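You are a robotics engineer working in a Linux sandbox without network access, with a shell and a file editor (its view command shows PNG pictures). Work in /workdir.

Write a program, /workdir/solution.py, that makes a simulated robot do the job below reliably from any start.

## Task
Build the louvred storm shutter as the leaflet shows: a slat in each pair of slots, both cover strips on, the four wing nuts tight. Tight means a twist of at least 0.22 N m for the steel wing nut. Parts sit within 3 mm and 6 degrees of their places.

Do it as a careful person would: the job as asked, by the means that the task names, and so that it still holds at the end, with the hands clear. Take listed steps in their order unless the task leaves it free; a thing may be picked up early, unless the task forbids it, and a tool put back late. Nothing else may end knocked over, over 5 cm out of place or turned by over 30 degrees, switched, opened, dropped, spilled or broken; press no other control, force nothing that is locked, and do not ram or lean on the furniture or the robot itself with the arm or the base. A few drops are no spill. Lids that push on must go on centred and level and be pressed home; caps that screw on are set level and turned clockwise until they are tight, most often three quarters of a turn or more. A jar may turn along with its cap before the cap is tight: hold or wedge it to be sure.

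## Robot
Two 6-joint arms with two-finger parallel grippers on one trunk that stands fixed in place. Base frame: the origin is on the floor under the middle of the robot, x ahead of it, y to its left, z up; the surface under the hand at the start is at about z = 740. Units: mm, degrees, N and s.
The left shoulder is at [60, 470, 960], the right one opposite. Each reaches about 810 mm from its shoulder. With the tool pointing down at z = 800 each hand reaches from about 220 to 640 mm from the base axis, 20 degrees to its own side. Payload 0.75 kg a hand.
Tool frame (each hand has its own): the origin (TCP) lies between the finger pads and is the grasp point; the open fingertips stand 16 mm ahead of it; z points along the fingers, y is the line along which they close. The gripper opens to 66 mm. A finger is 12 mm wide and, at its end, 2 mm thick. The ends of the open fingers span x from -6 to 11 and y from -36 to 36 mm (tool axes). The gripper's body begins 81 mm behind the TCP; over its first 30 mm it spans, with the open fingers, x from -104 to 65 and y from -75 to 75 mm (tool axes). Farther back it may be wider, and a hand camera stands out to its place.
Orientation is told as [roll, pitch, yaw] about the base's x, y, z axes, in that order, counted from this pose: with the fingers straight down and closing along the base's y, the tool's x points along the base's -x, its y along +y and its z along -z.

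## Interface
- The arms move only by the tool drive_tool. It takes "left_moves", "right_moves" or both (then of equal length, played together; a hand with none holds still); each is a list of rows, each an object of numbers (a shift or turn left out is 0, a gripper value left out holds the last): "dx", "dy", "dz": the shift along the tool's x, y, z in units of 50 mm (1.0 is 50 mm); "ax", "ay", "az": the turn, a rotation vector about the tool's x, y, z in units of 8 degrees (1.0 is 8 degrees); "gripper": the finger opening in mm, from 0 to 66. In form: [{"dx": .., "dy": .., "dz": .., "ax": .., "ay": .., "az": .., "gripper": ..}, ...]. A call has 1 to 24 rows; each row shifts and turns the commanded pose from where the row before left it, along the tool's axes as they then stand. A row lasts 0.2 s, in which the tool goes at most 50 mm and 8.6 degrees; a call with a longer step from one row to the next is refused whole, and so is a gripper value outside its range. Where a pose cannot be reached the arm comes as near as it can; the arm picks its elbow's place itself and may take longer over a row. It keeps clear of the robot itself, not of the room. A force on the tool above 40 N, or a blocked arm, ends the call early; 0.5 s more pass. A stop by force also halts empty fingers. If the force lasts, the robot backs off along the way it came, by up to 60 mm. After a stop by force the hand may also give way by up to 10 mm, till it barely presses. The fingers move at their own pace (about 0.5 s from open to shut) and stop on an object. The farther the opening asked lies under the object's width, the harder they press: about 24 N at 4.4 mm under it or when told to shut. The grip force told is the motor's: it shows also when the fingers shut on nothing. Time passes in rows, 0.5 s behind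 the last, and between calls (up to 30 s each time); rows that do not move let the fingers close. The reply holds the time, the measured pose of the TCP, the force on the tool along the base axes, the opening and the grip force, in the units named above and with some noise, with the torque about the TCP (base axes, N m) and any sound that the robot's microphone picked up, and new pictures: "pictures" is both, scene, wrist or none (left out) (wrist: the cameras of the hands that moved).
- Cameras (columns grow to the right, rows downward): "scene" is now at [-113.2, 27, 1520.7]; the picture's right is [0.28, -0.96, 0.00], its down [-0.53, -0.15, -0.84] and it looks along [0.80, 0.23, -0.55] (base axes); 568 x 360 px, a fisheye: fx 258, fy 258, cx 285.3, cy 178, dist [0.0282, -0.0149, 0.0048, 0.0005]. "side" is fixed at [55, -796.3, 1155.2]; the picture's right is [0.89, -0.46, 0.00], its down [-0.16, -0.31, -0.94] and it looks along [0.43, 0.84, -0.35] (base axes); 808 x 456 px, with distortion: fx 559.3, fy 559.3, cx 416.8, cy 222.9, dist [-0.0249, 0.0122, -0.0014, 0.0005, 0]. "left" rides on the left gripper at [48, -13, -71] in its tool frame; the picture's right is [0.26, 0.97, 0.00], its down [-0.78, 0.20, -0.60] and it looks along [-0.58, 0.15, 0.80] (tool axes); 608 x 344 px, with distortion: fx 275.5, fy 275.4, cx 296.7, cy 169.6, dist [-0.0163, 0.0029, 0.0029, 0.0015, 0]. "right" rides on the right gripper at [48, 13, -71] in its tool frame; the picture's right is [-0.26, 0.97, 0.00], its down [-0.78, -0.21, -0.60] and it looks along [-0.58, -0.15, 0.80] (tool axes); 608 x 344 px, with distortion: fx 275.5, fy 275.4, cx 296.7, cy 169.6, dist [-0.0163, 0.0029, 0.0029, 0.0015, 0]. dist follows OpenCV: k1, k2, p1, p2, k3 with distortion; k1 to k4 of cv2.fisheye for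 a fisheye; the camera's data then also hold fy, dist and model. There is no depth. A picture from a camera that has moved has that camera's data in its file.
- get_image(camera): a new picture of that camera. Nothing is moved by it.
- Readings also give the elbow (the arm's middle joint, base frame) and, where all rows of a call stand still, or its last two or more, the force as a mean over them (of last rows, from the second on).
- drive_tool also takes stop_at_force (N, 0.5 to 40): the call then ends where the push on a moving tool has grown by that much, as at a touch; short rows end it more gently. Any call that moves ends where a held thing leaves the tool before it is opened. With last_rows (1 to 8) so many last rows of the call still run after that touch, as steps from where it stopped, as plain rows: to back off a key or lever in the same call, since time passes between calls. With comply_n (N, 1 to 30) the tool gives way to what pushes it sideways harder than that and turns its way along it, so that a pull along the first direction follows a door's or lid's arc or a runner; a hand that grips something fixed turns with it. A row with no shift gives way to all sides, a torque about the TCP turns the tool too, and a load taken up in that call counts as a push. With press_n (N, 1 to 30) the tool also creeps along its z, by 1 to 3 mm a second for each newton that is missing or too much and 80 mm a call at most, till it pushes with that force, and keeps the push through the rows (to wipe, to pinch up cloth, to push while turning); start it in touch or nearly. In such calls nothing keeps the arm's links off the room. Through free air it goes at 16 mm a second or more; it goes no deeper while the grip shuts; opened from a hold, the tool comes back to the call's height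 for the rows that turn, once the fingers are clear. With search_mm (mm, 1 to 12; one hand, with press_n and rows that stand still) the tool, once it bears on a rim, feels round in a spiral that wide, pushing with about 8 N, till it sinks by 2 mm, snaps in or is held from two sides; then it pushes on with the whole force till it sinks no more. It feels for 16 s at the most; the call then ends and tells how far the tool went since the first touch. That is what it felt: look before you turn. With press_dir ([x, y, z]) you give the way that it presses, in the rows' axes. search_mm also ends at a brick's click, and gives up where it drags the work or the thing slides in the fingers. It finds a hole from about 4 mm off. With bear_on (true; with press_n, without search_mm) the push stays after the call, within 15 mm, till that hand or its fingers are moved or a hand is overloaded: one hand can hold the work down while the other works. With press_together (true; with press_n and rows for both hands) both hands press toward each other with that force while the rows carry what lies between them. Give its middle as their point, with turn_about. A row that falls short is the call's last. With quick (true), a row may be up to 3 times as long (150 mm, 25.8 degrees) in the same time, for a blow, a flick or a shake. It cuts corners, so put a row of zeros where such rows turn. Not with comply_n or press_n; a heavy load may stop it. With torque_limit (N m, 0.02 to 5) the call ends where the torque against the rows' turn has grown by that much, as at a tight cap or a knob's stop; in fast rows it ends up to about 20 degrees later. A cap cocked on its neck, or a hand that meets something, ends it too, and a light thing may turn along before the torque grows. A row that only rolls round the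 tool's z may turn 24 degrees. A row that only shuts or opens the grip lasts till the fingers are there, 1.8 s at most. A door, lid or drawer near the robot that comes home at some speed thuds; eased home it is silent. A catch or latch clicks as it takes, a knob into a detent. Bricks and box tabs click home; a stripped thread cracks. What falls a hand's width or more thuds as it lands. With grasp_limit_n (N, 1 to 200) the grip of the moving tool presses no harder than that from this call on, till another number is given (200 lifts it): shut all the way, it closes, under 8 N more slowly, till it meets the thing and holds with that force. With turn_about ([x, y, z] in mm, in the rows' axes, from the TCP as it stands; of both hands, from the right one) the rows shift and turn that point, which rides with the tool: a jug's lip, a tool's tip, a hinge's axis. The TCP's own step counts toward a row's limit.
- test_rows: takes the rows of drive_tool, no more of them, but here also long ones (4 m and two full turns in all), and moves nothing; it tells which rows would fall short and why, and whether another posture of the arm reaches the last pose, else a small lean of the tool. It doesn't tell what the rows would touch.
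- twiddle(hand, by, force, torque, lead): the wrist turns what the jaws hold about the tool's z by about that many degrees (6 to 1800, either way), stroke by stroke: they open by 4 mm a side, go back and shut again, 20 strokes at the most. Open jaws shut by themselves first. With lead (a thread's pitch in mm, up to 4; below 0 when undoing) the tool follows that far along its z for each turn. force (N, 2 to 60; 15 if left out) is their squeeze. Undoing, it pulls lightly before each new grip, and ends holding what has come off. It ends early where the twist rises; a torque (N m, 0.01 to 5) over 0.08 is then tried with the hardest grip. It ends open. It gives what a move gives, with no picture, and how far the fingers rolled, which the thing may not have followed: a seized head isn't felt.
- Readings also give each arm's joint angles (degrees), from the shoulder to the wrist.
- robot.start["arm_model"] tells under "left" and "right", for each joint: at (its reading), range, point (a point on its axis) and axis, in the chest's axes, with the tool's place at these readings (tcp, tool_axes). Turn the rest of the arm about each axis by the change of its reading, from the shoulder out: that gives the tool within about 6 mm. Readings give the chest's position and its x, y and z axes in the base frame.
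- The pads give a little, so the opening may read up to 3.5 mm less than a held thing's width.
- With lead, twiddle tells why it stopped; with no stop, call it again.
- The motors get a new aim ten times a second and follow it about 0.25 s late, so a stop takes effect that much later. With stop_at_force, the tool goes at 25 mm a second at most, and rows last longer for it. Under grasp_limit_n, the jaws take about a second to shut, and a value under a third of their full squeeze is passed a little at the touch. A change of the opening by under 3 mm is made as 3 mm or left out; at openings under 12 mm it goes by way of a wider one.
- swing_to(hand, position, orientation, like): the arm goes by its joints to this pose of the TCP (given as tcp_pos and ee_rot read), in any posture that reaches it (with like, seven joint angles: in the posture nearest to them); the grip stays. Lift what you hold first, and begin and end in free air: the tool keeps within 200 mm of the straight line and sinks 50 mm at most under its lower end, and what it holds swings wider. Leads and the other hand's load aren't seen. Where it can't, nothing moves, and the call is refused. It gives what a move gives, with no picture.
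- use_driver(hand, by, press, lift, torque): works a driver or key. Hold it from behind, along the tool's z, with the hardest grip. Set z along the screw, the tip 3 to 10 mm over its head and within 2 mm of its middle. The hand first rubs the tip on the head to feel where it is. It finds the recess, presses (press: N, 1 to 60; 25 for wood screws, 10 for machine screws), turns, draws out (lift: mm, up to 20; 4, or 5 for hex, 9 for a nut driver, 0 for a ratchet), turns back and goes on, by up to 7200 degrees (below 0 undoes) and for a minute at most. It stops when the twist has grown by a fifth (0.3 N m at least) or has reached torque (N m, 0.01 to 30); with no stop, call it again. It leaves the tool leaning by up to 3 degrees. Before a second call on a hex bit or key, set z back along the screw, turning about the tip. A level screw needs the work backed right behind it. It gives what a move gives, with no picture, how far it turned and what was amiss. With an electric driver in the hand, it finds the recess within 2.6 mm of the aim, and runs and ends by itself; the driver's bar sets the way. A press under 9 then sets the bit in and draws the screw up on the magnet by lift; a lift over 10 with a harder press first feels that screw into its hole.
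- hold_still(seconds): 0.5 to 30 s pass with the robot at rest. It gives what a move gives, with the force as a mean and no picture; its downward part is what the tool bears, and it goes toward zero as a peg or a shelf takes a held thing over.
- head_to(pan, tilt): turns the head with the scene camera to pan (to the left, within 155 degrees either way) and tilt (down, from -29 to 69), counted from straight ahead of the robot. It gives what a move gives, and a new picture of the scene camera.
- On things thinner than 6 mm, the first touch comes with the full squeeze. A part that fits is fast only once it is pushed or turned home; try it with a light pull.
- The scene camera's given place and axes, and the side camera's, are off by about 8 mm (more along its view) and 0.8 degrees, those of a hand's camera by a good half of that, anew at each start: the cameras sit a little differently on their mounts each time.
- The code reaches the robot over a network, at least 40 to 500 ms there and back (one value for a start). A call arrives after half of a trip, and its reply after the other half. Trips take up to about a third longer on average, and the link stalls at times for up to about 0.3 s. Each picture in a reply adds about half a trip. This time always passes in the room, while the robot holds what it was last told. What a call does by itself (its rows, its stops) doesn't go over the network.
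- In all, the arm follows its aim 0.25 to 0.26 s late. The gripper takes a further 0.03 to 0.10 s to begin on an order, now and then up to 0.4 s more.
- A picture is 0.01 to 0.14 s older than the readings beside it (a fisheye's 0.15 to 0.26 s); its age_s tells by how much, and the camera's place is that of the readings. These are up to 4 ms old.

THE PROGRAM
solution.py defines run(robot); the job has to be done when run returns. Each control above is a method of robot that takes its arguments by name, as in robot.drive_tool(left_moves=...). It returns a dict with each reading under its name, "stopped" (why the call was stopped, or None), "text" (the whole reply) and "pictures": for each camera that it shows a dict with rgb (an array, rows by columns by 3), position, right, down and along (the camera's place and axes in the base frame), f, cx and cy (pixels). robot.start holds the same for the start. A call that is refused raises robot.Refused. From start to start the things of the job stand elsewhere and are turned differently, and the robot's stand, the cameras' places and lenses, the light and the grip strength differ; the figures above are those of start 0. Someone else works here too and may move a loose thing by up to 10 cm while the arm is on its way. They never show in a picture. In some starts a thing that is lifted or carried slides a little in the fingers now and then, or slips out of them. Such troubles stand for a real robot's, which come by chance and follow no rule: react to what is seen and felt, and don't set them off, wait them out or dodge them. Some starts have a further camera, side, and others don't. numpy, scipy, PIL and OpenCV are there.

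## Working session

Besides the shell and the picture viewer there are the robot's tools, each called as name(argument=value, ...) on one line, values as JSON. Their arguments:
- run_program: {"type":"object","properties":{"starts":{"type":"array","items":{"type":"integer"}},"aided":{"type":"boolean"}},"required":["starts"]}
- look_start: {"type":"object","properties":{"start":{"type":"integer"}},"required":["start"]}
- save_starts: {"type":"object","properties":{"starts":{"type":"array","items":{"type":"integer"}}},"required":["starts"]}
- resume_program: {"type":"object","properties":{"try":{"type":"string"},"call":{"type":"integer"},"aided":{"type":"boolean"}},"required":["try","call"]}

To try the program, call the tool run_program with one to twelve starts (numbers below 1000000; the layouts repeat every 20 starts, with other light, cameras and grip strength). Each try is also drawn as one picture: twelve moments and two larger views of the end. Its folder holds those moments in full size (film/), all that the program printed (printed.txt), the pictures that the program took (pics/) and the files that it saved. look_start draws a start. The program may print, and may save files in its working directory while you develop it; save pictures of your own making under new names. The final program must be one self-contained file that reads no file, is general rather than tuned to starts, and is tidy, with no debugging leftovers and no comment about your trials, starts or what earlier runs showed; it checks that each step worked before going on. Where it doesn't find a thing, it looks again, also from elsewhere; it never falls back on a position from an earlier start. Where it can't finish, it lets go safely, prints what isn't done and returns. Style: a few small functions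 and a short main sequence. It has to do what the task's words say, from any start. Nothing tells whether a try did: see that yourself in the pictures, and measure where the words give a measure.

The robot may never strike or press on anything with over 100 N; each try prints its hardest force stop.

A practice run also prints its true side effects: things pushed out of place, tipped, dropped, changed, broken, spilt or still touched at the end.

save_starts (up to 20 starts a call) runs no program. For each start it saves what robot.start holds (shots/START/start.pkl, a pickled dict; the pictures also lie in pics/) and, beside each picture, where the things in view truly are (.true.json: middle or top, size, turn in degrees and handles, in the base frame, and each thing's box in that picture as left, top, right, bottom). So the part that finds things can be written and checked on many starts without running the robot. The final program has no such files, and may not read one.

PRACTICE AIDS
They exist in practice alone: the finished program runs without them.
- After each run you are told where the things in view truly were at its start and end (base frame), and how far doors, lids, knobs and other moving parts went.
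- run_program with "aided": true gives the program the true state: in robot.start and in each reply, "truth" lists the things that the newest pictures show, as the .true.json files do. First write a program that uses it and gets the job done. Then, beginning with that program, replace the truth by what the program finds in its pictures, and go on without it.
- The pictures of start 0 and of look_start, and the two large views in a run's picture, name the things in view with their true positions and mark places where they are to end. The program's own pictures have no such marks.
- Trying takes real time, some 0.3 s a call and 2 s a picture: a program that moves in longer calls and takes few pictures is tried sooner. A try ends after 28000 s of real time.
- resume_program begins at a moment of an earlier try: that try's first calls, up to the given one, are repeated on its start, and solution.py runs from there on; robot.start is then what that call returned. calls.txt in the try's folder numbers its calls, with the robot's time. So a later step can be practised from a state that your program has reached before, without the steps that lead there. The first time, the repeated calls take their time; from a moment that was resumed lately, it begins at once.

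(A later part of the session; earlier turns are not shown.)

```bash
cd /workdir; cat src/f_bench.py src/g_handling.py
```

```text
# ---------------------------------------------------------------- the kinds of part, and the ways to hold them


class Grip:
    """The tool's pose on a part, which it reaches along the part's z, and the width that the fingers meet.
    Where the shutting fingers turn the part, hold is the pose that results."""

    def __init__(self, pose, width, spare, cost, hold=None):
        self.pose, self.width, self.opening, self.cost = pose, width, width + spare, cost
        self.hold = pose if hold is None else hold


class Kind(Model):
    """A kind of part; each of its rests is a pose in which it may lie, with the height at which it shows."""

    def __init__(self, name, edges, boxes, colour, grips, rests, **looks):
        super().__init__(edges, boxes, colour, **looks)
        self.name, self.rests, self.cloud, self.length = name, rests, cloud(boxes), np.ptp(self.points[:, 0])
        roomy = [grip for grip in grips if gap(apply(grip.pose, BODY_POINTS), [(np.eye(4), boxes)]) > 6]
        self.grips = sorted(roomy, key=lambda grip: grip.cost)

    def apart(self, pose, other):
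        return norm(apply(pose, self.cloud) - apply(other, self.cloud), axis=1).max()


def leaning_grips(place, offsets, leans, width, spare, cost=0):
    """Grips whose fingertips end at the level of place, moved along its x and leaning about its y."""
    return [Grip(place @ shift(offset, 0, 5 * abs(np.sin(np.radians(lean)))) @ turn(flip * Z) @ turn(lean * Y) @ FINGERTIP, width, spare,
                 cost + abs(offset) / 25 + abs(lean) / 12 + (lean < 0))
            for offset in offsets for lean in leans for flip in (0, 180)]


def wing_grips():
    """Grips on the faces of one wing. Those that are skewed or lean over the barrel serve to fetch a nut from an awkward place."""
    grips = []
    for wing, lean, flip in itertools.product((0, 180), range(-35, 50, 7), (0, 180)):
        inner_corner = shift(-2.5, 0, 9) if lean < 0 else shift(-3 - lean / 21, 0, 3 + lean / 6.3)
        place, tool = turn(wing * Z) @ shift(15), inner_corner @ turn(lean * Y) @ shift(5) @ turn(flip * Z) @ FINGERTIP
        for skew in both_ways(16, 32):
            cost = abs(lean) / 12 + 12 * (lean < 0) + (skew and 10 + abs(skew) / 10)
            grips.append(Grip(place @ turn(skew * Z) @ tool, 3.5, 10 + abs(skew) / 7, cost, place @ tool))
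    return grips


def both_ways(*values):
    return [0, *values, *(-value for value in values)]


SLAT_BOX = ((-98.8, -3.5, -24), (98.8, 3.5, 24))
SLAT = Kind("slat", box_edges(*SLAT_BOX), [SLAT_BOX], WHITE,
            leaning_grips(shift(z=7), both_ways(20, 40, 60, 75), both_ways(10, 20, 30, 38), 7, 10), [(shift(z=32), 56)], step=3, radius=1.6)
STRIP = Kind("cover strip", strip_edges(), [((-184, -18, 0), (184, 18, 12))], YELLOW,
             leaning_grips(shift(z=2.5), both_ways(25, 50, 75), both_ways(12, 24, 33, 41), 36, 12), [(shift(), 12)])
NUT = Kind("wing nut", nut_edges(), NUT_BOXES, STEEL,
           wing_grips() + leaning_grips(turn(90 * Z) @ shift(z=7), [0], both_ways(14, 28, 42), 38, 12, 14), [(shift(), 13)], step=2, shine=0.6)
COUNTS = {SLAT: 8, STRIP: 2, NUT: 4}


class Part:
    def __init__(self, kind, pose):
        self.kind, self.pose = kind, pose


# ---------------------------------------------------------------- the bench


def stencil(kind, rest, step):
    """A part seen from above, with a border that counts against it."""
    corners = [apply(rest, box)[:, :2] for box in kind.boxes]
    cells = grid(*np.outer((-1, 1), (np.abs(corners).max((0, 1)) // step + 5) * step), step)
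    shape = np.any([((cells >= box.min(0)) & (cells <= box.max(0))).all(1) for box in corners], 0)
    shape = shape.reshape(len(set(cells[:, 0])), -1).astype(np.float32)
    border = cv2.dilate(shape, np.ones((9, 9))) - cv2.dilate(shape, np.ones((3, 3)))
    return shape - border * shape.sum() / border.sum() * (2.5 if kind is NUT else 1)


def colour_of(kind, view):
    """How much each pixel looks like this kind of part."""
    blue, bright = view.against_table()
    grey = (blue > 0.22) & (blue < 1.1)
    looks = {SLAT: grey * np.exp(bright).clip(0, 2.2) / 2, STRIP: blue < -0.45, NUT: grey & (bright > -0.4)}[kind]
    return (looks * (view.covered == 0)).astype(np.float32)


class Bench:
    """The arms, the frame, the loose parts and those that are built in."""

    def __init__(self, robot):
        self.arms = self.left, self.right = Arm(robot, "left"), Arm(robot, "right")
        self.left.other, self.right.other = self.right, self.left
        self.frame, self.loose, self.built = np.eye(4), [], []

    def things(self, but=None):
        """All that is known to lie on the table."""
        parts = [(part.pose, part.kind.boxes) for part in self.loose if part is not but]
        return parts + [(self.frame @ part.pose, part.kind.boxes) for part in self.built if part is not but] + [(self.frame, FRAME_BARS)]

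    def suits(self, arm, pose, opening, but=None):
        """Whether the arm reaches this pose and the hand has room there; the fingertips need less of it."""
        if arm.slack(pose) < 1.5:
            return False
        studs = [((x - 9, y - 9, 0), (x + 9, y + 9, STUD_TOP)) for x, y in STUDS]
        things = self.things(but) + [arm.leaflet, (arm.base, STAND)]
        body, fingers = apply(pose, BODY_POINTS), apply(pose, finger_points(round(opening)))
        return (body[:, 2].min() > 10 and fingers[:, 2].min() > 0.5
                and gap(body, things + [(self.frame, studs)]) > 8 and gap(fingers, things) > 1)

    def screens(self, arm, but=None):
        """What may hide a thing from this hand's camera."""
        return self.things(but) + arm.other.shape()

    def viewpoint(self, arm, part, before, slant):
        """The pose of the tool from which its camera adds most to what the views before tell of a part's pose."""
        lens, kind, screens, found = arm.lens, part.kind, self.screens(arm, part), []

        def insight(view, seen):
            rows = kind.insight(apply(inv(part.pose), view.pose[:3, 3]))[seen]
            return rows.T @ rows

        def worth(seen):
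            return 1 / np.trace(inv(known + insight(lens, seen)))

        known = sum((insight(view, kind.visible(view, part.pose, screens)[0]) for view in before), 1e-6 * np.eye(6))
        for _ in range(20000):
            way, tilt, far, roll, nod, pan = RANDOM.uniform((-180, 0, 130, -180, -22, -15), (180, slant, 260 + kind.length, 180, 8, 15))
            lens.pose = shift(*part.pose[:3, 3]) @ turn(way * Z) @ turn(tilt * Y) @ shift(z=far) @ DOWN @ turn(roll * Z) @ turn((nod, pan, 0))
            tool = lens.pose @ inv(arm.mount)
            if arm.slack(tool) > 4 and all(norm((lens.pose - view.pose)[:3, 3]) > 90 for view in before):
                seen = kind.visible(lens, part.pose)[0] & lens.inside(lens.project(apply(part.pose, kind.points)), 40)
                found.append((worth(seen), 1 - abs(arm.joints_for(tool) - arm.q).max() / 600, seen, tool))
            if len(found) > 400:
                break
        things = self.things() + [(part.pose, kind.boxes), arm.leaflet, (arm.base, STAND)] + (arm.other.shape() if arm.other.load else [])
        best, choice = 0, None
        for most, ease, seen, tool in sorted(found, key=lambda item: -item[0]):
            points, lens.pose = np.r_[arm.points(tool), arm.forearm_points(arm.joints_for(tool))], tool @ arm.mount
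            if most * ease > best and points[:, 2].min() > 40 and gap(points, things) > 45:
                value = ease * worth(seen & kind.visible(lens, part.pose, screens + [(tool, finger_boxes(54))])[0])
                if value > best:
                    best, choice = value, tool
        if choice is None:
            raise Failed(f"the {arm.name} hand finds no place to look from")
        return choice

    def view(self, arm, part, before=(), slant=70):
        arm.open()
        arm.travel(self.viewpoint(arm, part, before, slant))
        return arm.look()

    def follow_frame(self, arm, views):
        """The frame has a little play between its corner blocks; this finds where it now lies."""
        load = [(arm.other.load.pose, arm.other.load.kind.boxes)] if arm.other.load else []
        fit = FRAME.fit(views, shift(*self.frame[:2, 3]) @ turn(heading(self.frame[:2, 0]) * Z), (1, 1, 0.3, 0.05, 0.05, 0.3), (4, 2.5, 2),
                        self.screens(arm) + load)
        note("frame", untwist(fit.pose), fit.hits, fit.share)
        if fit.share > 0.4:
            self.frame = fit.pose

    def nearer_arm(self, pose):
        return min(self.arms, key=lambda arm: norm(arm.base[:2, 3] - pose[:2, 3]))

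    def sweep(self):
        """Pictures of the whole table."""
        views = []
        for arm in self.arms:
            for out, pitch, headings in ((290, 25, range(-62, 39, 25)), (470, 12, range(24, -73, -24))):
                for angle in headings:
                    place = shift(*arm.base[:2, 3], 250) @ turn(angle * arm.side * Z) @ shift(out)
                    arm.travel(place @ turn(pitch * Y) @ DOWN)
                    arm.open()
                    views.append(arm.look())
        return views

    def detect(self, views, kind):
        """The parts of this kind that the pictures show, the surest first."""
        low, high, step = np.array([max(self.left.base[0, 3] + 100, -290), -650]), (400, 630), 2
        colours, found = [colour_of(kind, view) for view in views], []
        taken = self.things() + [self.left.leaflet]
        for rest, height in kind.rests:
            peaks = best_places(mosaic(views, colours, low, high, height, step), stencil(kind, rest, step), range(-90, 90, 15 if kind is NUT else 2))
            peaks = [(score, shift(*(low + step * cell)) @ turn(yaw * Z) @ rest) for score, cell, yaw in peaks if score > 0.15]
            for score, pose in [peak for peak in peaks if gap(peak[1][None, :3, 3], taken) > 5][:20]:
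                near = sorted(views, key=lambda view: (not view.shows(pose[:3, 3]), norm(view.pose[:3, 3] - pose[:3, 3])))[:4]
                fit = kind.fit(near, pose, (9, 9, 0, 0, 0, 8), (5, 3, 2.5, 2), self.things(), about=inv(rest))
                found.append((score * fit.share, fit.pose))
        parts = []
        for sureness, pose in sorted(found, key=lambda item: -item[0]):
            if sureness > 0.22 and all(norm(pose[:3, 3] - part.pose[:3, 3]) > 15 for part in parts):
                parts.append(Part(kind, pose))
        return parts

    def survey(self):
        views, self.loose = self.sweep(), []
        for kind, count in COUNTS.items():
            self.loose += self.detect(views, kind)[:count - sum(part.kind is kind for part in self.built)]


# ---------------------------------------------------------------- taking parts and passing them on
# A path is a list of poses that a part passes through, with a cost; a way is an arm and a grip for a path.

Path = namedtuple("Path", "poses cost part", defaults=(0, None))
Way = namedtuple("Way", "cost arm grip path")
RELAYS = {STRIP: [shift(x, 0, FRAME_TOP) @ turn(yaw * Z) for x in (-55, -20, 15) for yaw in (90, -90)],
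          NUT: [shift(-108, y, STRIP_TOP) @ turn(yaw * Z) for y in (-40, 0, 40) for yaw in range(0, 360, 20)]}


def approach(part, height=60):
    return Path([part.pose @ shift(z=height), part.pose], 0, part)


def ways(bench, paths, options, margin=3, limit=np.inf):
    """The easier ways in which these options, each an arm and a grip, can follow a path; the easiest comes first."""
    found = []
    for path in paths:
        for arm, grip in options:
            if arm.slack(path.poses[-1] @ grip.pose) > margin:
                postures = np.array([arm.joints_for(pose @ grip.pose) for pose in path.poses])
                slack = min((postures - LOWEST).min(), (HIGHEST - postures).min())
                if slack > margin and np.ptp(postures, axis=0).max() < 90:
                    found.append(Way(path.cost + grip.cost + 12 / slack, arm, grip, path))
    for way in sorted(found, key=lambda way: way.cost):
        if way.cost < limit and all(bench.suits(way.arm, pose @ way.grip.pose, way.grip.opening, way.path.part) for pose in way.path.poses):
            limit = min(limit, way.cost + 4)
            yield way


def all_options(arms, kind):
    return [(arm, grip) for arm in arms for grip in kind.grips]


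def options_of(found):
    return list({(way.arm, way.grip): None for way in found})


def present_hold(arm):
    """The grip that the arm has; a nut that has slid far in it is held too loosely to be built in."""
    loose = arm.load.kind is NUT and min(NUT.apart(arm.held, inv(grip.hold)) for grip in NUT.grips) > 7
    return [(arm, Grip(inv(arm.held), arm.opening, 10, 100 * loose))]


def close_on(arm, part, grip):
    """Goes in on a part from above it, shuts the fingers and checks that they hold it."""
    above, goal = part.pose @ shift(z=26) @ grip.pose, part.pose @ grip.pose
    tips = [(3.5, y, 16) for y in (-grip.width / 2, grip.width / 2)]
    arm.grip(grip.opening)
    arm.line(above)
    arm.settle(above, 1.5, tips, part.pose[:3, 2])
    arm.line(part.pose @ shift(z=1) @ grip.pose, step=4)
    note("down", untwist(inv(goal) @ arm.pose), arm.force)
    if arm.miss(goal, tips) < 8:
        arm.settle(goal, 0.9, tips, tries=6)
        off = untwist(inv(goal) @ arm.pose)
        arm.grip(0)
        note("grip", part.kind.name, arm.name, off, arm.opening, arm.grip_force, arm.force)
        if max(1, grip.width - 4.5) <= arm.opening < grip.width + 2.5:
            arm.load, arm.held = part, inv(grip.hold @ twist(off * (1, 0, 1, 0, 1, 0)))
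            return
        arm.grip(max(grip.opening, arm.opening + 6))
    arm.line(part.pose @ shift(z=45) @ grip.pose)
    raise Failed(f"the fingers miss the {part.kind.name}")


def steady(arm, pose, tolerance):
    """Takes the held part straight to a pose, and settles it there."""
    ends = arm.load.kind.cloud[[arm.load.kind.cloud[:, 0].argmin(), arm.load.kind.cloud[:, 0].argmax()]]
    arm.line(pose @ inv(arm.held))
    return arm.settle(pose @ inv(arm.held), tolerance, apply(arm.held, ends), pose[:3, 2])


def let_go(arm, back=45):
    """Opens the fingers a little and draws them off the part, along its z."""
    away = arm.load.pose @ shift(z=back) @ inv(arm.held)
    arm.load = None
    arm.grip(arm.opening + 10)
    arm.line(away)


def pick(bench, way):
    """Has a last look at a loose part, and lifts it."""
    arm, grip, part = way.arm, way.grip, way.path.part
    arm.open()
    arm.travel(way.path.poses[0] @ grip.pose)
    view = arm.look()
    fit = part.kind.fit([view], part.pose, (2, 2, 0, 0, 0, 3), (7, 4, 3, 2.5), bench.things(part))
    sketch(view, [(part.kind, fit.pose)])
    note("last look", part.kind.name, untwist(inv(part.pose) @ fit.pose), fit.hits, fit.share, fit.overall, "grip", untwist(grip.pose @ inv(FINGERTIP)), way.cost)
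    if fit.overall < 0.35:
        raise Failed(f"the {part.kind.name} is no longer where it was")
    part.pose = fit.pose
    close_on(arm, part, grip)
    bench.loose.remove(part)
    under_the_stand = arm.base[0, 3] + STAND[0][1][0] + 25 - apply(part.pose, part.kind.cloud)[:, 0].min()
    arm.line(shift(z=24) @ arm.pose, step=6)
    if under_the_stand > 0:
        arm.line(shift(under_the_stand) @ arm.pose)


def check_hold(bench, arm):
    """Finds, in views of the other hand's camera, how the part lies in the fingers. If it has slid, one more view must agree."""
    part, kind, before, shots = arm.load, arm.load.kind, arm.held, []
    for _ in range(7):
        shots.append((bench.view(arm.other, part, [view for view, _ in shots[-2:]]), arm.pose))
        sketch(shots[-1][0], [(kind, part.pose)])
        views = [view.moved(arm.pose @ inv(then)) for view, then in shots[-3:]]
        if len(views) > 1:
            pads = dict(screens=bench.screens(arm.other), about=inv(before) @ shift(3.5, 0, 8))
            near = kind.fit(views, part.pose, (2.5, 1.5, 2.5, 1.5, 1.2, 1.2), (8, 5, 3, 2.5, 2), **pads)
            far = kind.search(views, arm.pose @ before, (5, 1.2, 7, 2, 3 + 700 / kind.length, 1.2), 80, reaches=(12, 7, 4, 2.5, 2), **pads)
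            fit = near if near.share > 0.55 and near.hits > 0.9 * far.hits else far
            note("hold", kind.name, arm.name, fit is near, untwist(before @ inv(arm.pose @ before) @ fit.pose @ inv(before)), fit.hits, fit.share, fit.overall, "other", near.hits, near.share, far.hits, far.share)
            if fit.share > 0.55:
                part.pose, arm.held = fit.pose, inv(arm.pose) @ fit.pose
                if fit is near:
                    arm.other.park()
                    return [view for view, _ in shots[-3:]]
    raise Failed(f"the {kind.name} is not to be seen in the hand")


def meeting(giver, wanted):
    """A pose for the giver's slat at which the other hand can take its free edge, that edge's side, and the grip."""
    taker, random, found = giver.other, np.random.default_rng(0), []
    plans = [(way.cost, way.grip, taker.joints_for(way.path.poses[0] @ way.grip.pose)) for way in wanted if way.arm is taker]
    plans = plans or [(grip.cost, grip, taker.rest_posture) for grip in SLAT.grips]
    middle = (giver.base[:3, 3] + taker.base[:3, 3]) / 2
    for trial in range(12000):
        place, (roll, pitch, yaw) = random.uniform((220, -90, -50), (360, 90, 60)), random.uniform((-60, -70, -90), (60, 70, 90))
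        tool = shift(*(middle + place)) @ turn(yaw * Z) @ turn(pitch * Y) @ turn((roll - 60 * giver.side) * X) @ turn(trial * 180 * Z) @ DOWN
        pose, (cost, grip, then) = tool @ giver.held, plans[random.integers(min(len(plans), 4 + trial // 300))]
        if giver.slack(tool) < 6 or giver.slack(pose @ shift(z=65) @ inv(giver.held)) < 6:
            continue
        for side in (turn(180 * X), turn(180 * Y)):
            theirs = [pose @ side @ shift(z=back) @ grip.pose for back in (0, 55)]
            if (slack := min(giver.slack(tool), *(taker.slack(p) for p in theirs))) > 6:
                hand = [(tool, HAND_BODY + finger_boxes(20)), (giver.forearm(giver.joints_for(tool)), [FOREARM_BOX])]
                points = np.r_[giver.points(tool), taker.points(theirs[0])]
                if (gap(apply(theirs[0], BODY_POINTS), hand) > 25 and points[:, 2].min() > CRUISE + 5
                        and gap(points, [giver.leaflet, (giver.base, STAND), (taker.base, STAND)]) > 35):
                    travel = abs(giver.joints_for(tool) - giver.q).max() + abs(taker.joints_for(theirs[0]) - then).max()
                    found.append((cost + 30 / slack + travel / 40, pose, side, grip))
        if len(found) > 40:
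            break
    if not found:
        raise Failed("the hands find no place to meet")
    return min(found, key=lambda item: item[0])[1:]


def hand_over(bench, giver, wanted):
    """Passes a slat to the other hand, in a grip for one of the wanted ways if that hand has any."""
    taker, part = giver.other, giver.load
    pose, side, grip = meeting(giver, wanted)
    note("meet", giver.joints_for(pose @ inv(giver.held)).round(), taker.joints_for(pose @ side @ grip.pose).round(), untwist(grip.pose @ inv(FINGERTIP)).round())
    giver.travel(pose @ inv(giver.held))
    giver.settle(pose @ inv(giver.held), 4)
    check_hold(bench, giver)
    taker.travel(part.pose @ side @ shift(z=55) @ grip.pose)
    close_on(taker, Part(SLAT, part.pose @ side), grip)
    let_go(giver, 65)


def relays(bench, kind, wanted):
    """The paths to places from which a part can be taken in a grip for one of the wanted ways."""
    paths = [approach(Part(kind, pose), 40) for pose in RELAYS.get(kind, [])]
    return [Path(path.poses, way.cost) for path in paths for way in itertools.islice(ways(bench, [path], options_of(wanted)), 1)]


def put_down(bench, arm, paths):
    """Lays the held part at the end of one of the paths."""
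    part, way = arm.load, next(ways(bench, paths, present_hold(arm), 1.5), None)
    if way is None:
        raise Failed(f"there is no place to lay the {part.kind.name} for another grip")
    above, place = (bench.frame @ pose for pose in way.path.poses)
    arm.travel(above @ inv(arm.held))
    check_hold(bench, arm)
    steady(arm, place @ shift(z=6), 1.5)
    arm.line(place @ shift(z=-1) @ inv(arm.held), step=3)
    note("laid", untwist(inv(place) @ part.pose), arm.force)
    let_go(arm)
    part.pose[2] = place[2]
    bench.loose.append(part)


def pickings(bench, kind, wanted):
    """Ways to take a loose part: in a grip for a wanted way, else in one that leads to a relay, else in any."""
    sources = [approach(part) for part in bench.loose if part.kind is kind]
    yield from ways(bench, sources, options_of(wanted))
    paths = relays(bench, kind, wanted)
    yield from ways(bench, sources, options_of(way for arm in bench.arms for way in ways(bench, paths, all_options([arm], kind))))
    yield from ways(bench, sources, all_options(bench.arms, kind))
    raise Failed(f"no {kind.name} is within reach")


def bring(bench, kind, paths):
    """Gets a part into a hand that can take it along one of the paths; returns that way."""
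    good = list(ways(bench, paths, all_options(bench.arms, kind)))
    if not good:
        raise Failed(f"no hand reaches the place of the {kind.name}")
    for _ in range(6):
        arm = next((arm for arm in bench.arms if arm.load), None)
        if arm is None:
            pick(bench, next(pickings(bench, kind, good)))
        elif way := next(ways(bench, paths, present_hold(arm), 1.5, good[0].cost + 6), None):
            return way
        elif kind is SLAT:
            hand_over(bench, arm, good)
        else:
            put_down(bench, arm, relays(bench, kind, good))
    raise Failed(f"no grip on the {kind.name} suits its place")


def line_up(bench, kind, paths):
    """Brings a part to the start of one of the paths, with its lie in the fingers measured; returns the arm and the path's poses."""
    for _ in range(3):
        way = bring(bench, kind, paths)
        arm = way.arm
        arm.travel(way.path.poses[0] @ inv(arm.held))
        arm.settle(way.path.poses[0] @ inv(arm.held), 4)
        bench.follow_frame(arm.other, check_hold(bench, arm))
        if any(ways(bench, [way.path], present_hold(arm), 1, 100)):
            return arm, [bench.frame @ pose for pose in way.path.poses]
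    raise Failed(f"the {kind.name} keeps sliding in the fingers")
```

```bash
cd /workdir; cat src/h_steps.py src/z_main.py; cat drv_all.py dev.py build.py head.txt ana.py
```

```text
# ---------------------------------------------------------------- the steps

TWIST, PITCH = 0.42, 1.25


def carry(arm, *poses, step=3):
    arm.line(*(pose @ inv(arm.held) for pose in poses), step=step)
    note("carry", untwist(inv(poses[-1]) @ arm.load.pose), arm.force)


def is_seated(bench, part, spread, slant):
    """Whether a part shows within 2.5 mm of its place in the frame."""
    arm, views = bench.nearer_arm(part.pose), []
    for _ in range(2):
        views = [bench.view(arm, part, views, slant)]
        bench.follow_frame(arm, views)
        fit = part.kind.fit(views, bench.frame @ part.pose, spread, (6, 4, 2.5, 2), bench.screens(arm, part))
        note("seated", part.kind.name, untwist(inv(bench.frame @ part.pose) @ fit.pose), fit.hits, fit.overall)
        sketch(views[0], [(part.kind, fit.pose)])
        if fit.overall > 0.6 and part.kind.apart(fit.pose, bench.frame @ part.pose) < 2.5:
            return True
    return False


def release_home(bench, arm, seat, depth, spread, slant):
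    """Lets the held part slide to its seat, and helps it with the shut fingers if it sticks."""
    part, way = Part(arm.load.kind, seat), arm.load.pose
    pushed = shift(*(bench.frame @ seat - way)[:3, 3]) @ way
    above, home = (pushed @ shift(z=depth + z) @ inv(arm.held) for z in (45, -3))
    let_go(arm)
    bench.built.append(part)
    for _ in range(3):
        if is_seated(bench, part, spread, slant):
            return
        note("NOT SEATED")
        arm.grip(0)
        arm.travel(above)
        arm.settle(above, 1)
        arm.line(home, above, step=4)
    bench.built.remove(part)
    raise Failed(f"the {part.kind.name} does not sit in its place")


def slat_paths(seat):
    """One end dips into its slot and leans on the slot's end; then the other end follows. The fingers stop short of the seat.
    The aim is a little low, since the slots' lower lips guide the slat in."""
    def at(end, aside, back, tilt):
        corner = shift(99 * end, 0, -24)
        return seat @ shift(aside * end, -1.2 if back > 40 else 0, back) @ corner @ turn(tilt * end * Y) @ inv(corner)

    return [Path([at(end, *stage) @ turn(flip * Z) for stage in ((-2.5, 90, 3.5), (-2.5, 60, 3.5), (-2.5, 46, 3.5), (4, 46, 3.5), (3.5, 44, 0), (1, short, 0))], short - 25)
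            for end in (1, -1) for short in (25, 30, 35) for flip in (0, 180)]


def strip_paths(x):
    """A strip that the arm cannot reach when level is rolled towards the robot."""
    return [Path([shift(x, 0, STUD_TOP + z) @ turn(-roll * Y) @ turn(yaw * Z) for z in (20, 2.5, -6 if roll else -19)], roll)
            for roll in (0, 6, 12, 17, 22) for yaw in (90, -90)]


def fit_slat(bench, slot):
    seat = shift(0, slot, 23.3) @ turn(45 * X)
    arm, (start, mouth, dipped, leaning, level, end) = line_up(bench, SLAT, slat_paths(seat))
    ok = steady(arm, mouth, 1)
    note("mouth", ok, untwist(inv(mouth) @ arm.load.pose))
    for stage in ((dipped,), (leaning, level), (end,)):
        carry(arm, *stage, step=2.5)
        if SLAT.apart(arm.load.pose, stage[-1]) > 9:
            break
    else:
        check_hold(bench, arm)
        note("in", untwist(inv(end) @ arm.load.pose))
        if SLAT.apart(arm.load.pose, end) < 9:
            return release_home(bench, arm, seat, 17, (0.3, 0.3, 3, 0.3, 1, 0.1), 25)
    carry(arm, arm.load.pose @ shift(z=25), start, step=6)
    raise Failed("the slat does not enter its slots")


def feel_for(arm, mouth, stride):
    """Holds the part over its mouth, then over places round it, one after the other."""
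    for angle in (None, None, 0, 120, 240, 60, 180, 300):
        pose = mouth if angle is None else shift(*turn(angle * Z)[:3, 0] * stride) @ mouth
        ok = steady(arm, pose, 0.6)
        note("mouth", angle, ok, untwist(inv(pose) @ arm.load.pose))
        if arm.load.kind.apart(arm.load.pose, pose) < 5:
            yield pose


def fit_strip(bench, x):
    arm, (start, mouth, end) = line_up(bench, STRIP, strip_paths(x))
    for pose in feel_for(arm, mouth, 0.9):
        carry(arm, shift(z=-9) @ pose, step=2.5)
        if (pose - arm.load.pose)[2, 3] > 5.5:
            carry(arm, end)
            check_hold(bench, arm)
            note("in", untwist(inv(end) @ arm.load.pose))
            if STRIP.apart(arm.load.pose, end) < 6:
                return release_home(bench, arm, shift(x, 0, FRAME_TOP) @ turn(90 * Z), 9.5, (1, 1, 3, 3, 1, 0.3), 70)
            break
    carry(arm, shift(z=25) @ arm.load.pose, start, step=6)
    raise Failed("the cover strip does not go onto its studs")


def nut_paths(stud):
    """The nut comes down on its stud and is turned a little, to catch the thread. It will be tight whole turns later,
    so the hand should have room to turn it on from there."""
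    return [Path([shift(*stud, z) @ turn((yaw - spin) * Z) for z, spin in ((STUD_TOP + 22, 0), (STUD_TOP + 2.5, 0), (STUD_TOP, 30), (STRIP_TOP + 1, end))], (60 - end) / 6)
            for yaw in range(0, 360, 10) for end in (60, 45, 30)]


def start_nut(bench, stud):
    arm, (start, mouth, *_) = line_up(bench, NUT, nut_paths(stud))
    for pose in feel_for(arm, mouth, 1.5):
        pressed = [shift(z=-6) @ pose @ turn(-spin * Z) for spin in range(0, 31, 5)]
        carry(arm, pressed[0], step=2)
        carry(arm, *pressed[1:])
        low = arm.load.pose
        carry(arm, shift(z=7) @ low)
        note("pull", (arm.load.pose - low)[2, 3], low[2, 3])
        if (arm.load.pose - low)[2, 3] < 2 and low[2, 3] < STUD_TOP + 2:
            carry(arm, low)
            nut = Part(NUT, shift(*stud, STUD_TOP - 1) @ turn(heading((inv(bench.frame) @ low)[:2, 0]) * Z))
            let_go(arm)
            bench.built.append(nut)
            return nut
    carry(arm, start)
    raise Failed("the wing nut does not catch its thread")


def find_on_stud(bench, nut):
    """Looks whether a nut sits on its stud, and how high."""
    arm, views = bench.nearer_arm(nut.pose), []
    for _ in range(4):
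        views = [*views[-1:], bench.view(arm, nut, views[-1:], 60)]
        if len(views) == 2:
            bench.follow_frame(arm, views)
            guesses = [shift(*nut.pose[:2, 3], z) @ turn(yaw * Z) for z in (STRIP_TOP + 1, STUD_TOP - 2) for yaw in range(0, 180, 15)]
            fits = [NUT.fit(views, bench.frame @ guess, (0.7, 0.7, 3, 1, 1, 10), (8, 5, 3, 2.5), bench.screens(arm, nut)) for guess in guesses]
            fit = max(fits, key=lambda fit: fit.hits)
            seen = inv(bench.frame) @ fit.pose
            note("on stud", untwist(inv(nut.pose) @ seen), seen[2, 3], heading(seen[:2, 0]) % 180, fit.hits, fit.share, fit.overall)
            sketch(views[1], [(NUT, fit.pose)])
            if fit.share > 0.6 and norm((seen - nut.pose)[:2, 3]) < 2.5:
                nut.pose = shift(*nut.pose[:2, 3], np.clip(seen[2, 3], STRIP_TOP, STUD_TOP)) @ turn(heading(seen[:2, 0]) * Z)
                return
    bench.built.remove(nut)
    raise Failed("the wing nut is not on its stud")


def arc_for(bench, nut):
    """The arm that can swing farthest round a nut with a finger on either side, and its tool's poses, 4 degrees apart."""
    found, middle = [], shift(*(bench.frame @ nut.pose)[:2, 3], STRIP_TOP + 14)
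    for arm, lean, flip in itertools.product(bench.arms, (0, 12, 22, 30, 36, 41, 46), (0, 180)):
        circle = [middle @ turn(-yaw * Z) @ turn(lean * Y) @ turn(flip * Z) @ shift(z=-12) @ FINGERTIP for yaw in range(0, 360, 4)]
        usable, arc = [arm.slack(pose) > 1.5 and bench.suits(arm, pose, 54, nut) for pose in circle], []
        for pose, fits in zip(circle * 2, usable * 2):
            smooth = arc and abs(arm.joints_for(pose) - arm.joints_for(arc[-1])).max() < 20
            arc = [*arc[-69:], pose] if fits and smooth else [pose] * int(fits)
            if len(arc) > 8:
                found.append((4 * len(arc) - lean / 2 + min(arm.slack(arc[0]), arm.slack(pose), 20) / 8, arm, arc))
    if not found:
        raise Failed("no hand can turn the wing nut")
    return max(found, key=lambda item: item[0])[1:]


def spin_down(bench, nut):
    """Pinches a nut and turns it, stroke by stroke, until it resists or should be down."""
    arm, arc = arc_for(bench, nut)
    note("arc", arm.name, len(arc), arc[0][:3, 2])
    arm.grip(54)
    arm.travel(shift(z=30) @ arc[0])
    arm.settle(shift(z=30) @ arc[0], 2)
    arm.line(arc[0], step=5)
    postures, turns = [arm.joints_for(pose) for pose in arc], (nut.pose[2, 3] - STRIP_TOP) / PITCH + 1
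    for _ in range(int(turns * 90 / (len(arc) - 1)) + 1):
        arm.settle(arc[0], 1.5, tries=4)
        o = arm.grip(0)
        arm.follow([*postures[2:-1:2], postures[-1]], torque_limit=0.2)
        resists, step = "torque" in (arm.reply["stopped"] or ""), norm(postures - arm.q, axis=1).argmin()
        note("  swing", step, untwist(inv(arc[step]) @ arm.pose), o, arm.opening, arm.grip_force, arm.torque, arm.force)
        arm.grip(54)
        if resists:
            break
        arm.follow([*postures[step:0:-2], postures[0]])
    arm.line(shift(z=30) @ arm.pose)


def wing_way(bench, nut):
    """The way in which a hand can grip a nut squarely by its wings and turn it on, if there is one."""
    square = [(arm, grip) for arm, grip in all_options(bench.arms, NUT) if np.allclose(grip.hold, grip.pose)]
    paths = [Path([nut.pose @ shift(z=26), *(nut.pose @ turn(-angle * Z) for angle in range(3, end + 1, 3))], (60 - end) / 4, nut)
             for end in (60, 48, 36, 27, 18)]
    return next(ways(bench, paths, square, 1.5), None)


def twist_home(bench, nut):
    """Turns a nut on by its wings in small steps, pushing harder as it lags; tells whether it has come to the twist that is wanted."""
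    way = wing_way(bench, nut)
    if way is None:
        return False
    arm, twists = way.arm, [0]
    above, *arc = (bench.frame @ pose @ way.grip.pose for pose in way.path.poses)
    note("wing", arm.name, len(arc), untwist(way.grip.pose @ inv(FINGERTIP)), way.grip.width, way.cost)
    arm.travel(above)
    close_on(arm, Part(NUT, bench.frame @ nut.pose), way.grip)
    arm.load = None
    for pose in arc:
        arm.follow([arm.joints_for(shift(*1.5 * (pose - arm.pose)[:2, 3]) @ pose)])
        lever = (arm.pose - bench.frame @ nut.pose)[:3, 3] @ arm.base[:3, :3] / 1000
        twists.append(arm.torque + np.cross(lever, arm.force)[2])
        note("  tw", untwist(inv(pose) @ arm.pose), arm.opening, arm.grip_force, arm.torque, twists[-1], arm.force)
        if min(twists[-2:]) > TWIST:
            break
    arm.grip(arm.opening + 12)
    arm.line(shift(z=30) @ arm.pose)
    return min(twists[-2:]) > TWIST


def fit_nut(bench, stud):
    nut = next((part for part in bench.built if norm(part.pose[:2, 3] - stud) < 1), None) or start_nut(bench, stud)
    find_on_stud(bench, nut)
    for _ in range(6):
        spin_down(bench, nut)
        find_on_stud(bench, nut)
        if nut.pose[2, 3] < STRIP_TOP + 2.5 and twist_home(bench, nut):
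            return
    raise Failed("the wing nut does not get tight")


# ---------------------------------------------------------------- the job


def prepare(bench, robot):
    """Finds the frame, and then where the hands truly are."""
    for arm in bench.arms:
        arm.follow([arm.rest_posture], gripper=66)
    view, frame = find_frame(robot)
    leaflet = find_leaflet(view, frame)
    for arm in bench.arms:
        arm.base, arm.leaflet = inv(frame) @ arm.shoulder, leaflet
    for arm in bench.arms:
        calibrate(arm)


def persist(bench, step, place):
    """Tries a step until it works; with empty hands, each new try begins with a new look at the table."""
    for tries_left in range(5, -1, -1):
        try:
            if tries_left < 5 and not any(arm.load for arm in bench.arms):
                bench.survey()
            return step(bench, place)
        except Failed as trouble:
            note("FAILED", step.__name__, place, trouble)
            if not tries_left:
                raise


def lay_aside(bench, arm):
    """Lowers what a hand holds onto a free spot of the table, and lets it go."""
    things = bench.things() + [arm.leaflet, (arm.base, STAND)]
    for spot in sorted(grid((-120, -480), (120, 480), 30), key=lambda spot: norm(spot - arm.pose[:2, 3])):
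        low = shift(*(spot - arm.load.pose[:2, 3]), -arm.points(arm.pose)[:, 2].min()) @ arm.pose
        if arm.slack(low) > 2 and gap(arm.points(low), things) > 30:
            arm.travel(shift(z=20) @ low)
            arm.line(low, step=4)
            return let_go(arm)


def withdraw(bench):
    """Empties the hands and takes them clear of the work."""
    for arm in sorted(bench.arms, key=lambda arm: not arm.load):
        try:
            if arm.load:
                lay_aside(bench, arm)
            arm.park()
        except (Failed, arm.robot.Refused) as trouble:
            print(f"The {arm.name} hand is not clear: {trouble}.")


def run(robot):
    steps = ([(f"slat {i + 1}", fit_slat, slot) for i, slot in enumerate(SLOTS)]
             + [(f"cover strip {i + 1}", fit_strip, x) for i, x in enumerate(STRIPS)]
             + [(f"wing nut {i + 1}", fit_nut, stud) for i, stud in enumerate(STUDS)])
    bench = Bench(robot)
    try:
        prepare(bench, robot)
        bench.survey()
        while steps:
            persist(bench, *steps[0][1:])
            steps.pop(0)
        print("The shutter is built.")
    except (Failed, robot.Refused) as trouble:
        print(f"Stopped, because {trouble}. Not done: {', '.join(name for name, _, _ in steps)}.")
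    withdraw(bench)
import sys,pickle,traceback; sys.path.insert(0,'/workdir')
import dev; from dev import note,sketch
c=dev.load(); from core import *
def run(robot):
    robot=dev.Spy(robot,0); dev.trace(); p0=c.persist; s0=c.Bench.survey; n=[0,0]
    def persist(b,f,p):
        p0(b,f,p); dev.save(f'step{n[0]}',b); n[0]+=1
    def survey(b):
        dev.BENCH[0]=b; dev.save(f'presurvey{n[1]}',b); s0(b); note('found',[sum(p.kind is k for p in b.loose) for k in (SLAT,STRIP,NUT)]); dev.save(f'survey{n[1]}',b); n[1]+=1
    c.persist=persist; c.Bench.survey=survey
    try: c.run(robot)
    except Exception: note(traceback.format_exc()); print('EXCEPTION')
"""Development helpers: joins the source parts, logs, checkpoints."""
import glob, pickle, sys, os, types, numpy as np
np.set_printoptions(suppress=True, linewidth=170, precision=2)
LOG=[None]; CALLS=[0]
def note(*a):
    s=' '.join(str(np.round(x,2)) if isinstance(x,(float,np.ndarray,np.floating)) else str(x) for x in a)
    if LOG[0]: LOG[0].write(f'[{CALLS[0]}] {s}\n'); LOG[0].flush()
    else: print(s)
def load():
    m=types.ModuleType('core'); m.note=note; m.sketch=sketch; sys.modules['core']=m
    for f in sorted(glob.glob('/workdir/src/*.py')): exec(compile(open(f).read(),f,'exec'),m.__dict__)
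    m.View.__getstate__=lambda v:{'lens':v.lens,'pose':v.pose}
    def vcopy(v):
        w=object.__new__(m.View); w.__dict__.update(v.__dict__); return w
    m.View.__copy__=vcopy
    m.View.__setstate__=lambda v,d:v.__init__(d['lens'],d['pose'])
    m.Kind.__getstate__=lambda k:{'name':k.name}
    return m
class Spy:
    def __init__(s,robot,calls=0):
        s._r=robot; s.start=robot.start; s.Refused=robot.Refused; CALLS[0]=calls; LOG[0]=open('log.txt','w'); s.last=robot.start
    def __getattr__(s,n):
        def f(**k):
            CALLS[0]+=1; r=getattr(s._r,n)(**k)
            if 'left_tcp_pos' in r: s.last=r
            if r.get('stopped'): note('STOP',n,r['stopped'])
            if 'sound' in r or 'heard' in r: note('SOUND',r.get('sound'),r.get('heard'))
            return r
        return f
    def __getstate__(s): return {}
    def __setstate__(s,d): pass
def save(name,obj):
    BENCH[0]=obj
    pickle.dump((CALLS[0],obj),open(name+'.pkl','wb')); note('checkpoint',name,CALLS[0])
def restore(path): return pickle.load(open(path,'rb'))
SK=[0]; BENCH=[None]
def sketch(view,items,zoom=2):
    import cv2,core
    im=cv2.resize(view.lens['rgb'][...,::-1],None,fx=zoom,fy=zoom,interpolation=cv2.INTER_CUBIC)
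    for m,P in items:
        seen,pts,_=m.visible(view,P)
        for u in view.project(core.apply(P,pts[seen])): cv2.circle(im,tuple(((u+.5)*zoom).astype(int)),1,(0,0,255),-1)
    SK[0]+=1; cv2.imwrite(f'sk{CALLS[0]:04d}_{SK[0]}.jpg',im)
    if BENCH[0]: pickle.dump((view.lens,view.pose,[P for m,P in items],BENCH[0]),open(f'sk{CALLS[0]:04d}_{SK[0]}.pkl','wb'))
def relink(b,robot=None):
    import core
    K={k.name:k for k in vars(core).values() if isinstance(k,core.Kind)}
    for a in b.arms:
        a.robot=robot
        if hasattr(a,'bias'): a.command=a.command-a.bias; del a.bias
    for p in b.loose+b.built+[a.load for a in b.arms if a.load]: p.kind=K[p.kind.name]
    return b
def resume(robot,name):
    t=robot.start['time']
    for f in sorted(glob.glob(f'/workdir/runs/*/{name}.pkl'),reverse=True):
        n,b=restore(f)
        if any(abs(a.reply['time']-t)<4 and np.allclose(a.reply['left_tcp_pos'],robot.start['left_tcp_pos'],atol=5) for a in b.arms):
            for a in b.arms:
                if not hasattr(a,'lens'):
                    import core; from t20 import pic; a.lens=core.View(pic(sorted(glob.glob(os.path.dirname(f)+f'/pics/*{a.name}.png'))[0]),None)
            robot=Spy(robot,n); BENCH[0]=b; note('resumed',f); return robot,relink(b,robot),os.path.dirname(f)
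    raise SystemExit(f"no checkpoint {t} {robot.start['left_tcp_pos']} {robot.start['right_tcp_pos']}")
def trace():
    import core
    out=open('trace.txt','w'); send=core.Arm.send
    def f(a,commands,gripper=None,**o):
        goal=commands[-1]+core.sag(commands[-1]); r=send(a,commands,gripper,**o); p=a.pose
        out.write(f"[{CALLS[0]}] {a.name[0]} n{len(commands)} g{gripper} q{np.round(a.q,2)} e{np.round(a.q-goal,2)} p{np.round(p[:3,3],1)} low{a.points(p)[:,2].min():.0f} F{a.force} M{a.reply[a.name+'_moment']} o{a.opening}\n".replace('  ',' ').replace('  ',' ')); out.flush(); return r
    core.Arm.send=f

def _lens_state(v):
    return {k:x for k,x in v.__dict__.items() if k not in ('rgb',)}
"""Joins src/*.py into one file without the development lines."""
import ast,glob,re,sys
text=''.join(open(f).read() for f in sorted(glob.glob('/workdir/src/*.py')))
tree=ast.parse(text); drop=set()
for n in ast.walk(tree):
    if isinstance(n,ast.Expr) and isinstance(n.value,ast.Call) and getattr(n.value.func,'id','') in('note','sketch'):
        drop|=set(range(n.lineno,n.end_lineno+1))
lines=[l for i,l in enumerate(text.split('\n'),1) if i not in drop]
text='\n'.join(lines)
text=re.sub(r'^( +)(ok|o) = ',r'\1',text,flags=re.M)
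text=text.replace('except Failed as trouble:\n            if not tries_left','except Failed:\n            if not tries_left')
text=open('/workdir/head.txt').read()+text
ast.parse(text)
open(sys.argv[1],'w').write(text); print(len(text.split('\n')),'lines')
"""Builds the louvred storm shutter: eight slats, two cover strips, four tight wing nuts.

The arms are soft and their readings are off, so each is first calibrated on the frame with its own camera.
Every part is found by its edges, measured again in the fingers by the other hand's camera, set in, and checked.
"""
# offline helpers: views of a finished run in the calibrated world
import dev,pickle,glob,re,os,sys; c=dev.load(); from core import *
from t20 import pic
import numpy as np
def bench_at(run,name):
    n,b=dev.restore(f'{run}/{name}.pkl'); return dev.relink(b)
def nominal(run,arm):
    st=int(run.split('start')[-1])%20
    class R: start=pickle.load(open(f'shots/{st}/start.pkl','rb'))
    return Arm(R,arm.name).mount
def view_of(run,b,f):
    arm=b.left if 'left' in f else b.right; p=pic(f if '/' in f else f'{run}/pics/{f}')
    q=inverse(inv(arm.shoulder)@told_pose(p)@inv(nominal(run,arm)))
    return View(p,arm.pose_at(q)@arm.mount)
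def q_at(run,call,side):
    q=None
    for l in open(f'{run}/trace.txt'):
        m=re.match(r'\[(\d+)\] (.) .*? q\[(.*?)\]',l)
        if int(m[1])<=call and m[2]==side: q=np.array(m[3].split(),float)
    return q
def pics_by_call(run):
    calls=[int(l.split()[0]) for l in open(f'{run}/calls.txt') if 'get_image' in l]
    files=sorted([f for f in glob.glob(f'{run}/pics/*.png') if ('left' in f or 'right' in f) and not os.path.basename(f).startswith('000')],key=lambda f:int(os.path.basename(f).split('_')[0]))
    return dict(zip(calls[::-1],files[::-1]))
def shots(run,pattern='*'):
    out=[]
    for f in sorted(glob.glob(f'{run}/sk{pattern}.pkl')):
        lens,pose,P,b=pickle.load(open(f,'rb')); out.append((f.split('/')[-1][:-4],masked(View(lens,pose),b),P,dev.relink(b)))
    return out
def viewer(v,b): return min(b.arms,key=lambda a:norm((a.pose@a.mount-v.pose)[:3,3]))
def masked(v,b):
    a=viewer(v,b); v.all_black=v.covered.copy()
    v.covered&=cv2.dilate(v.outline([(a.pose,finger_boxes(a.opening)),*a.other.shape()]),np.ones((17,17))); return v
```

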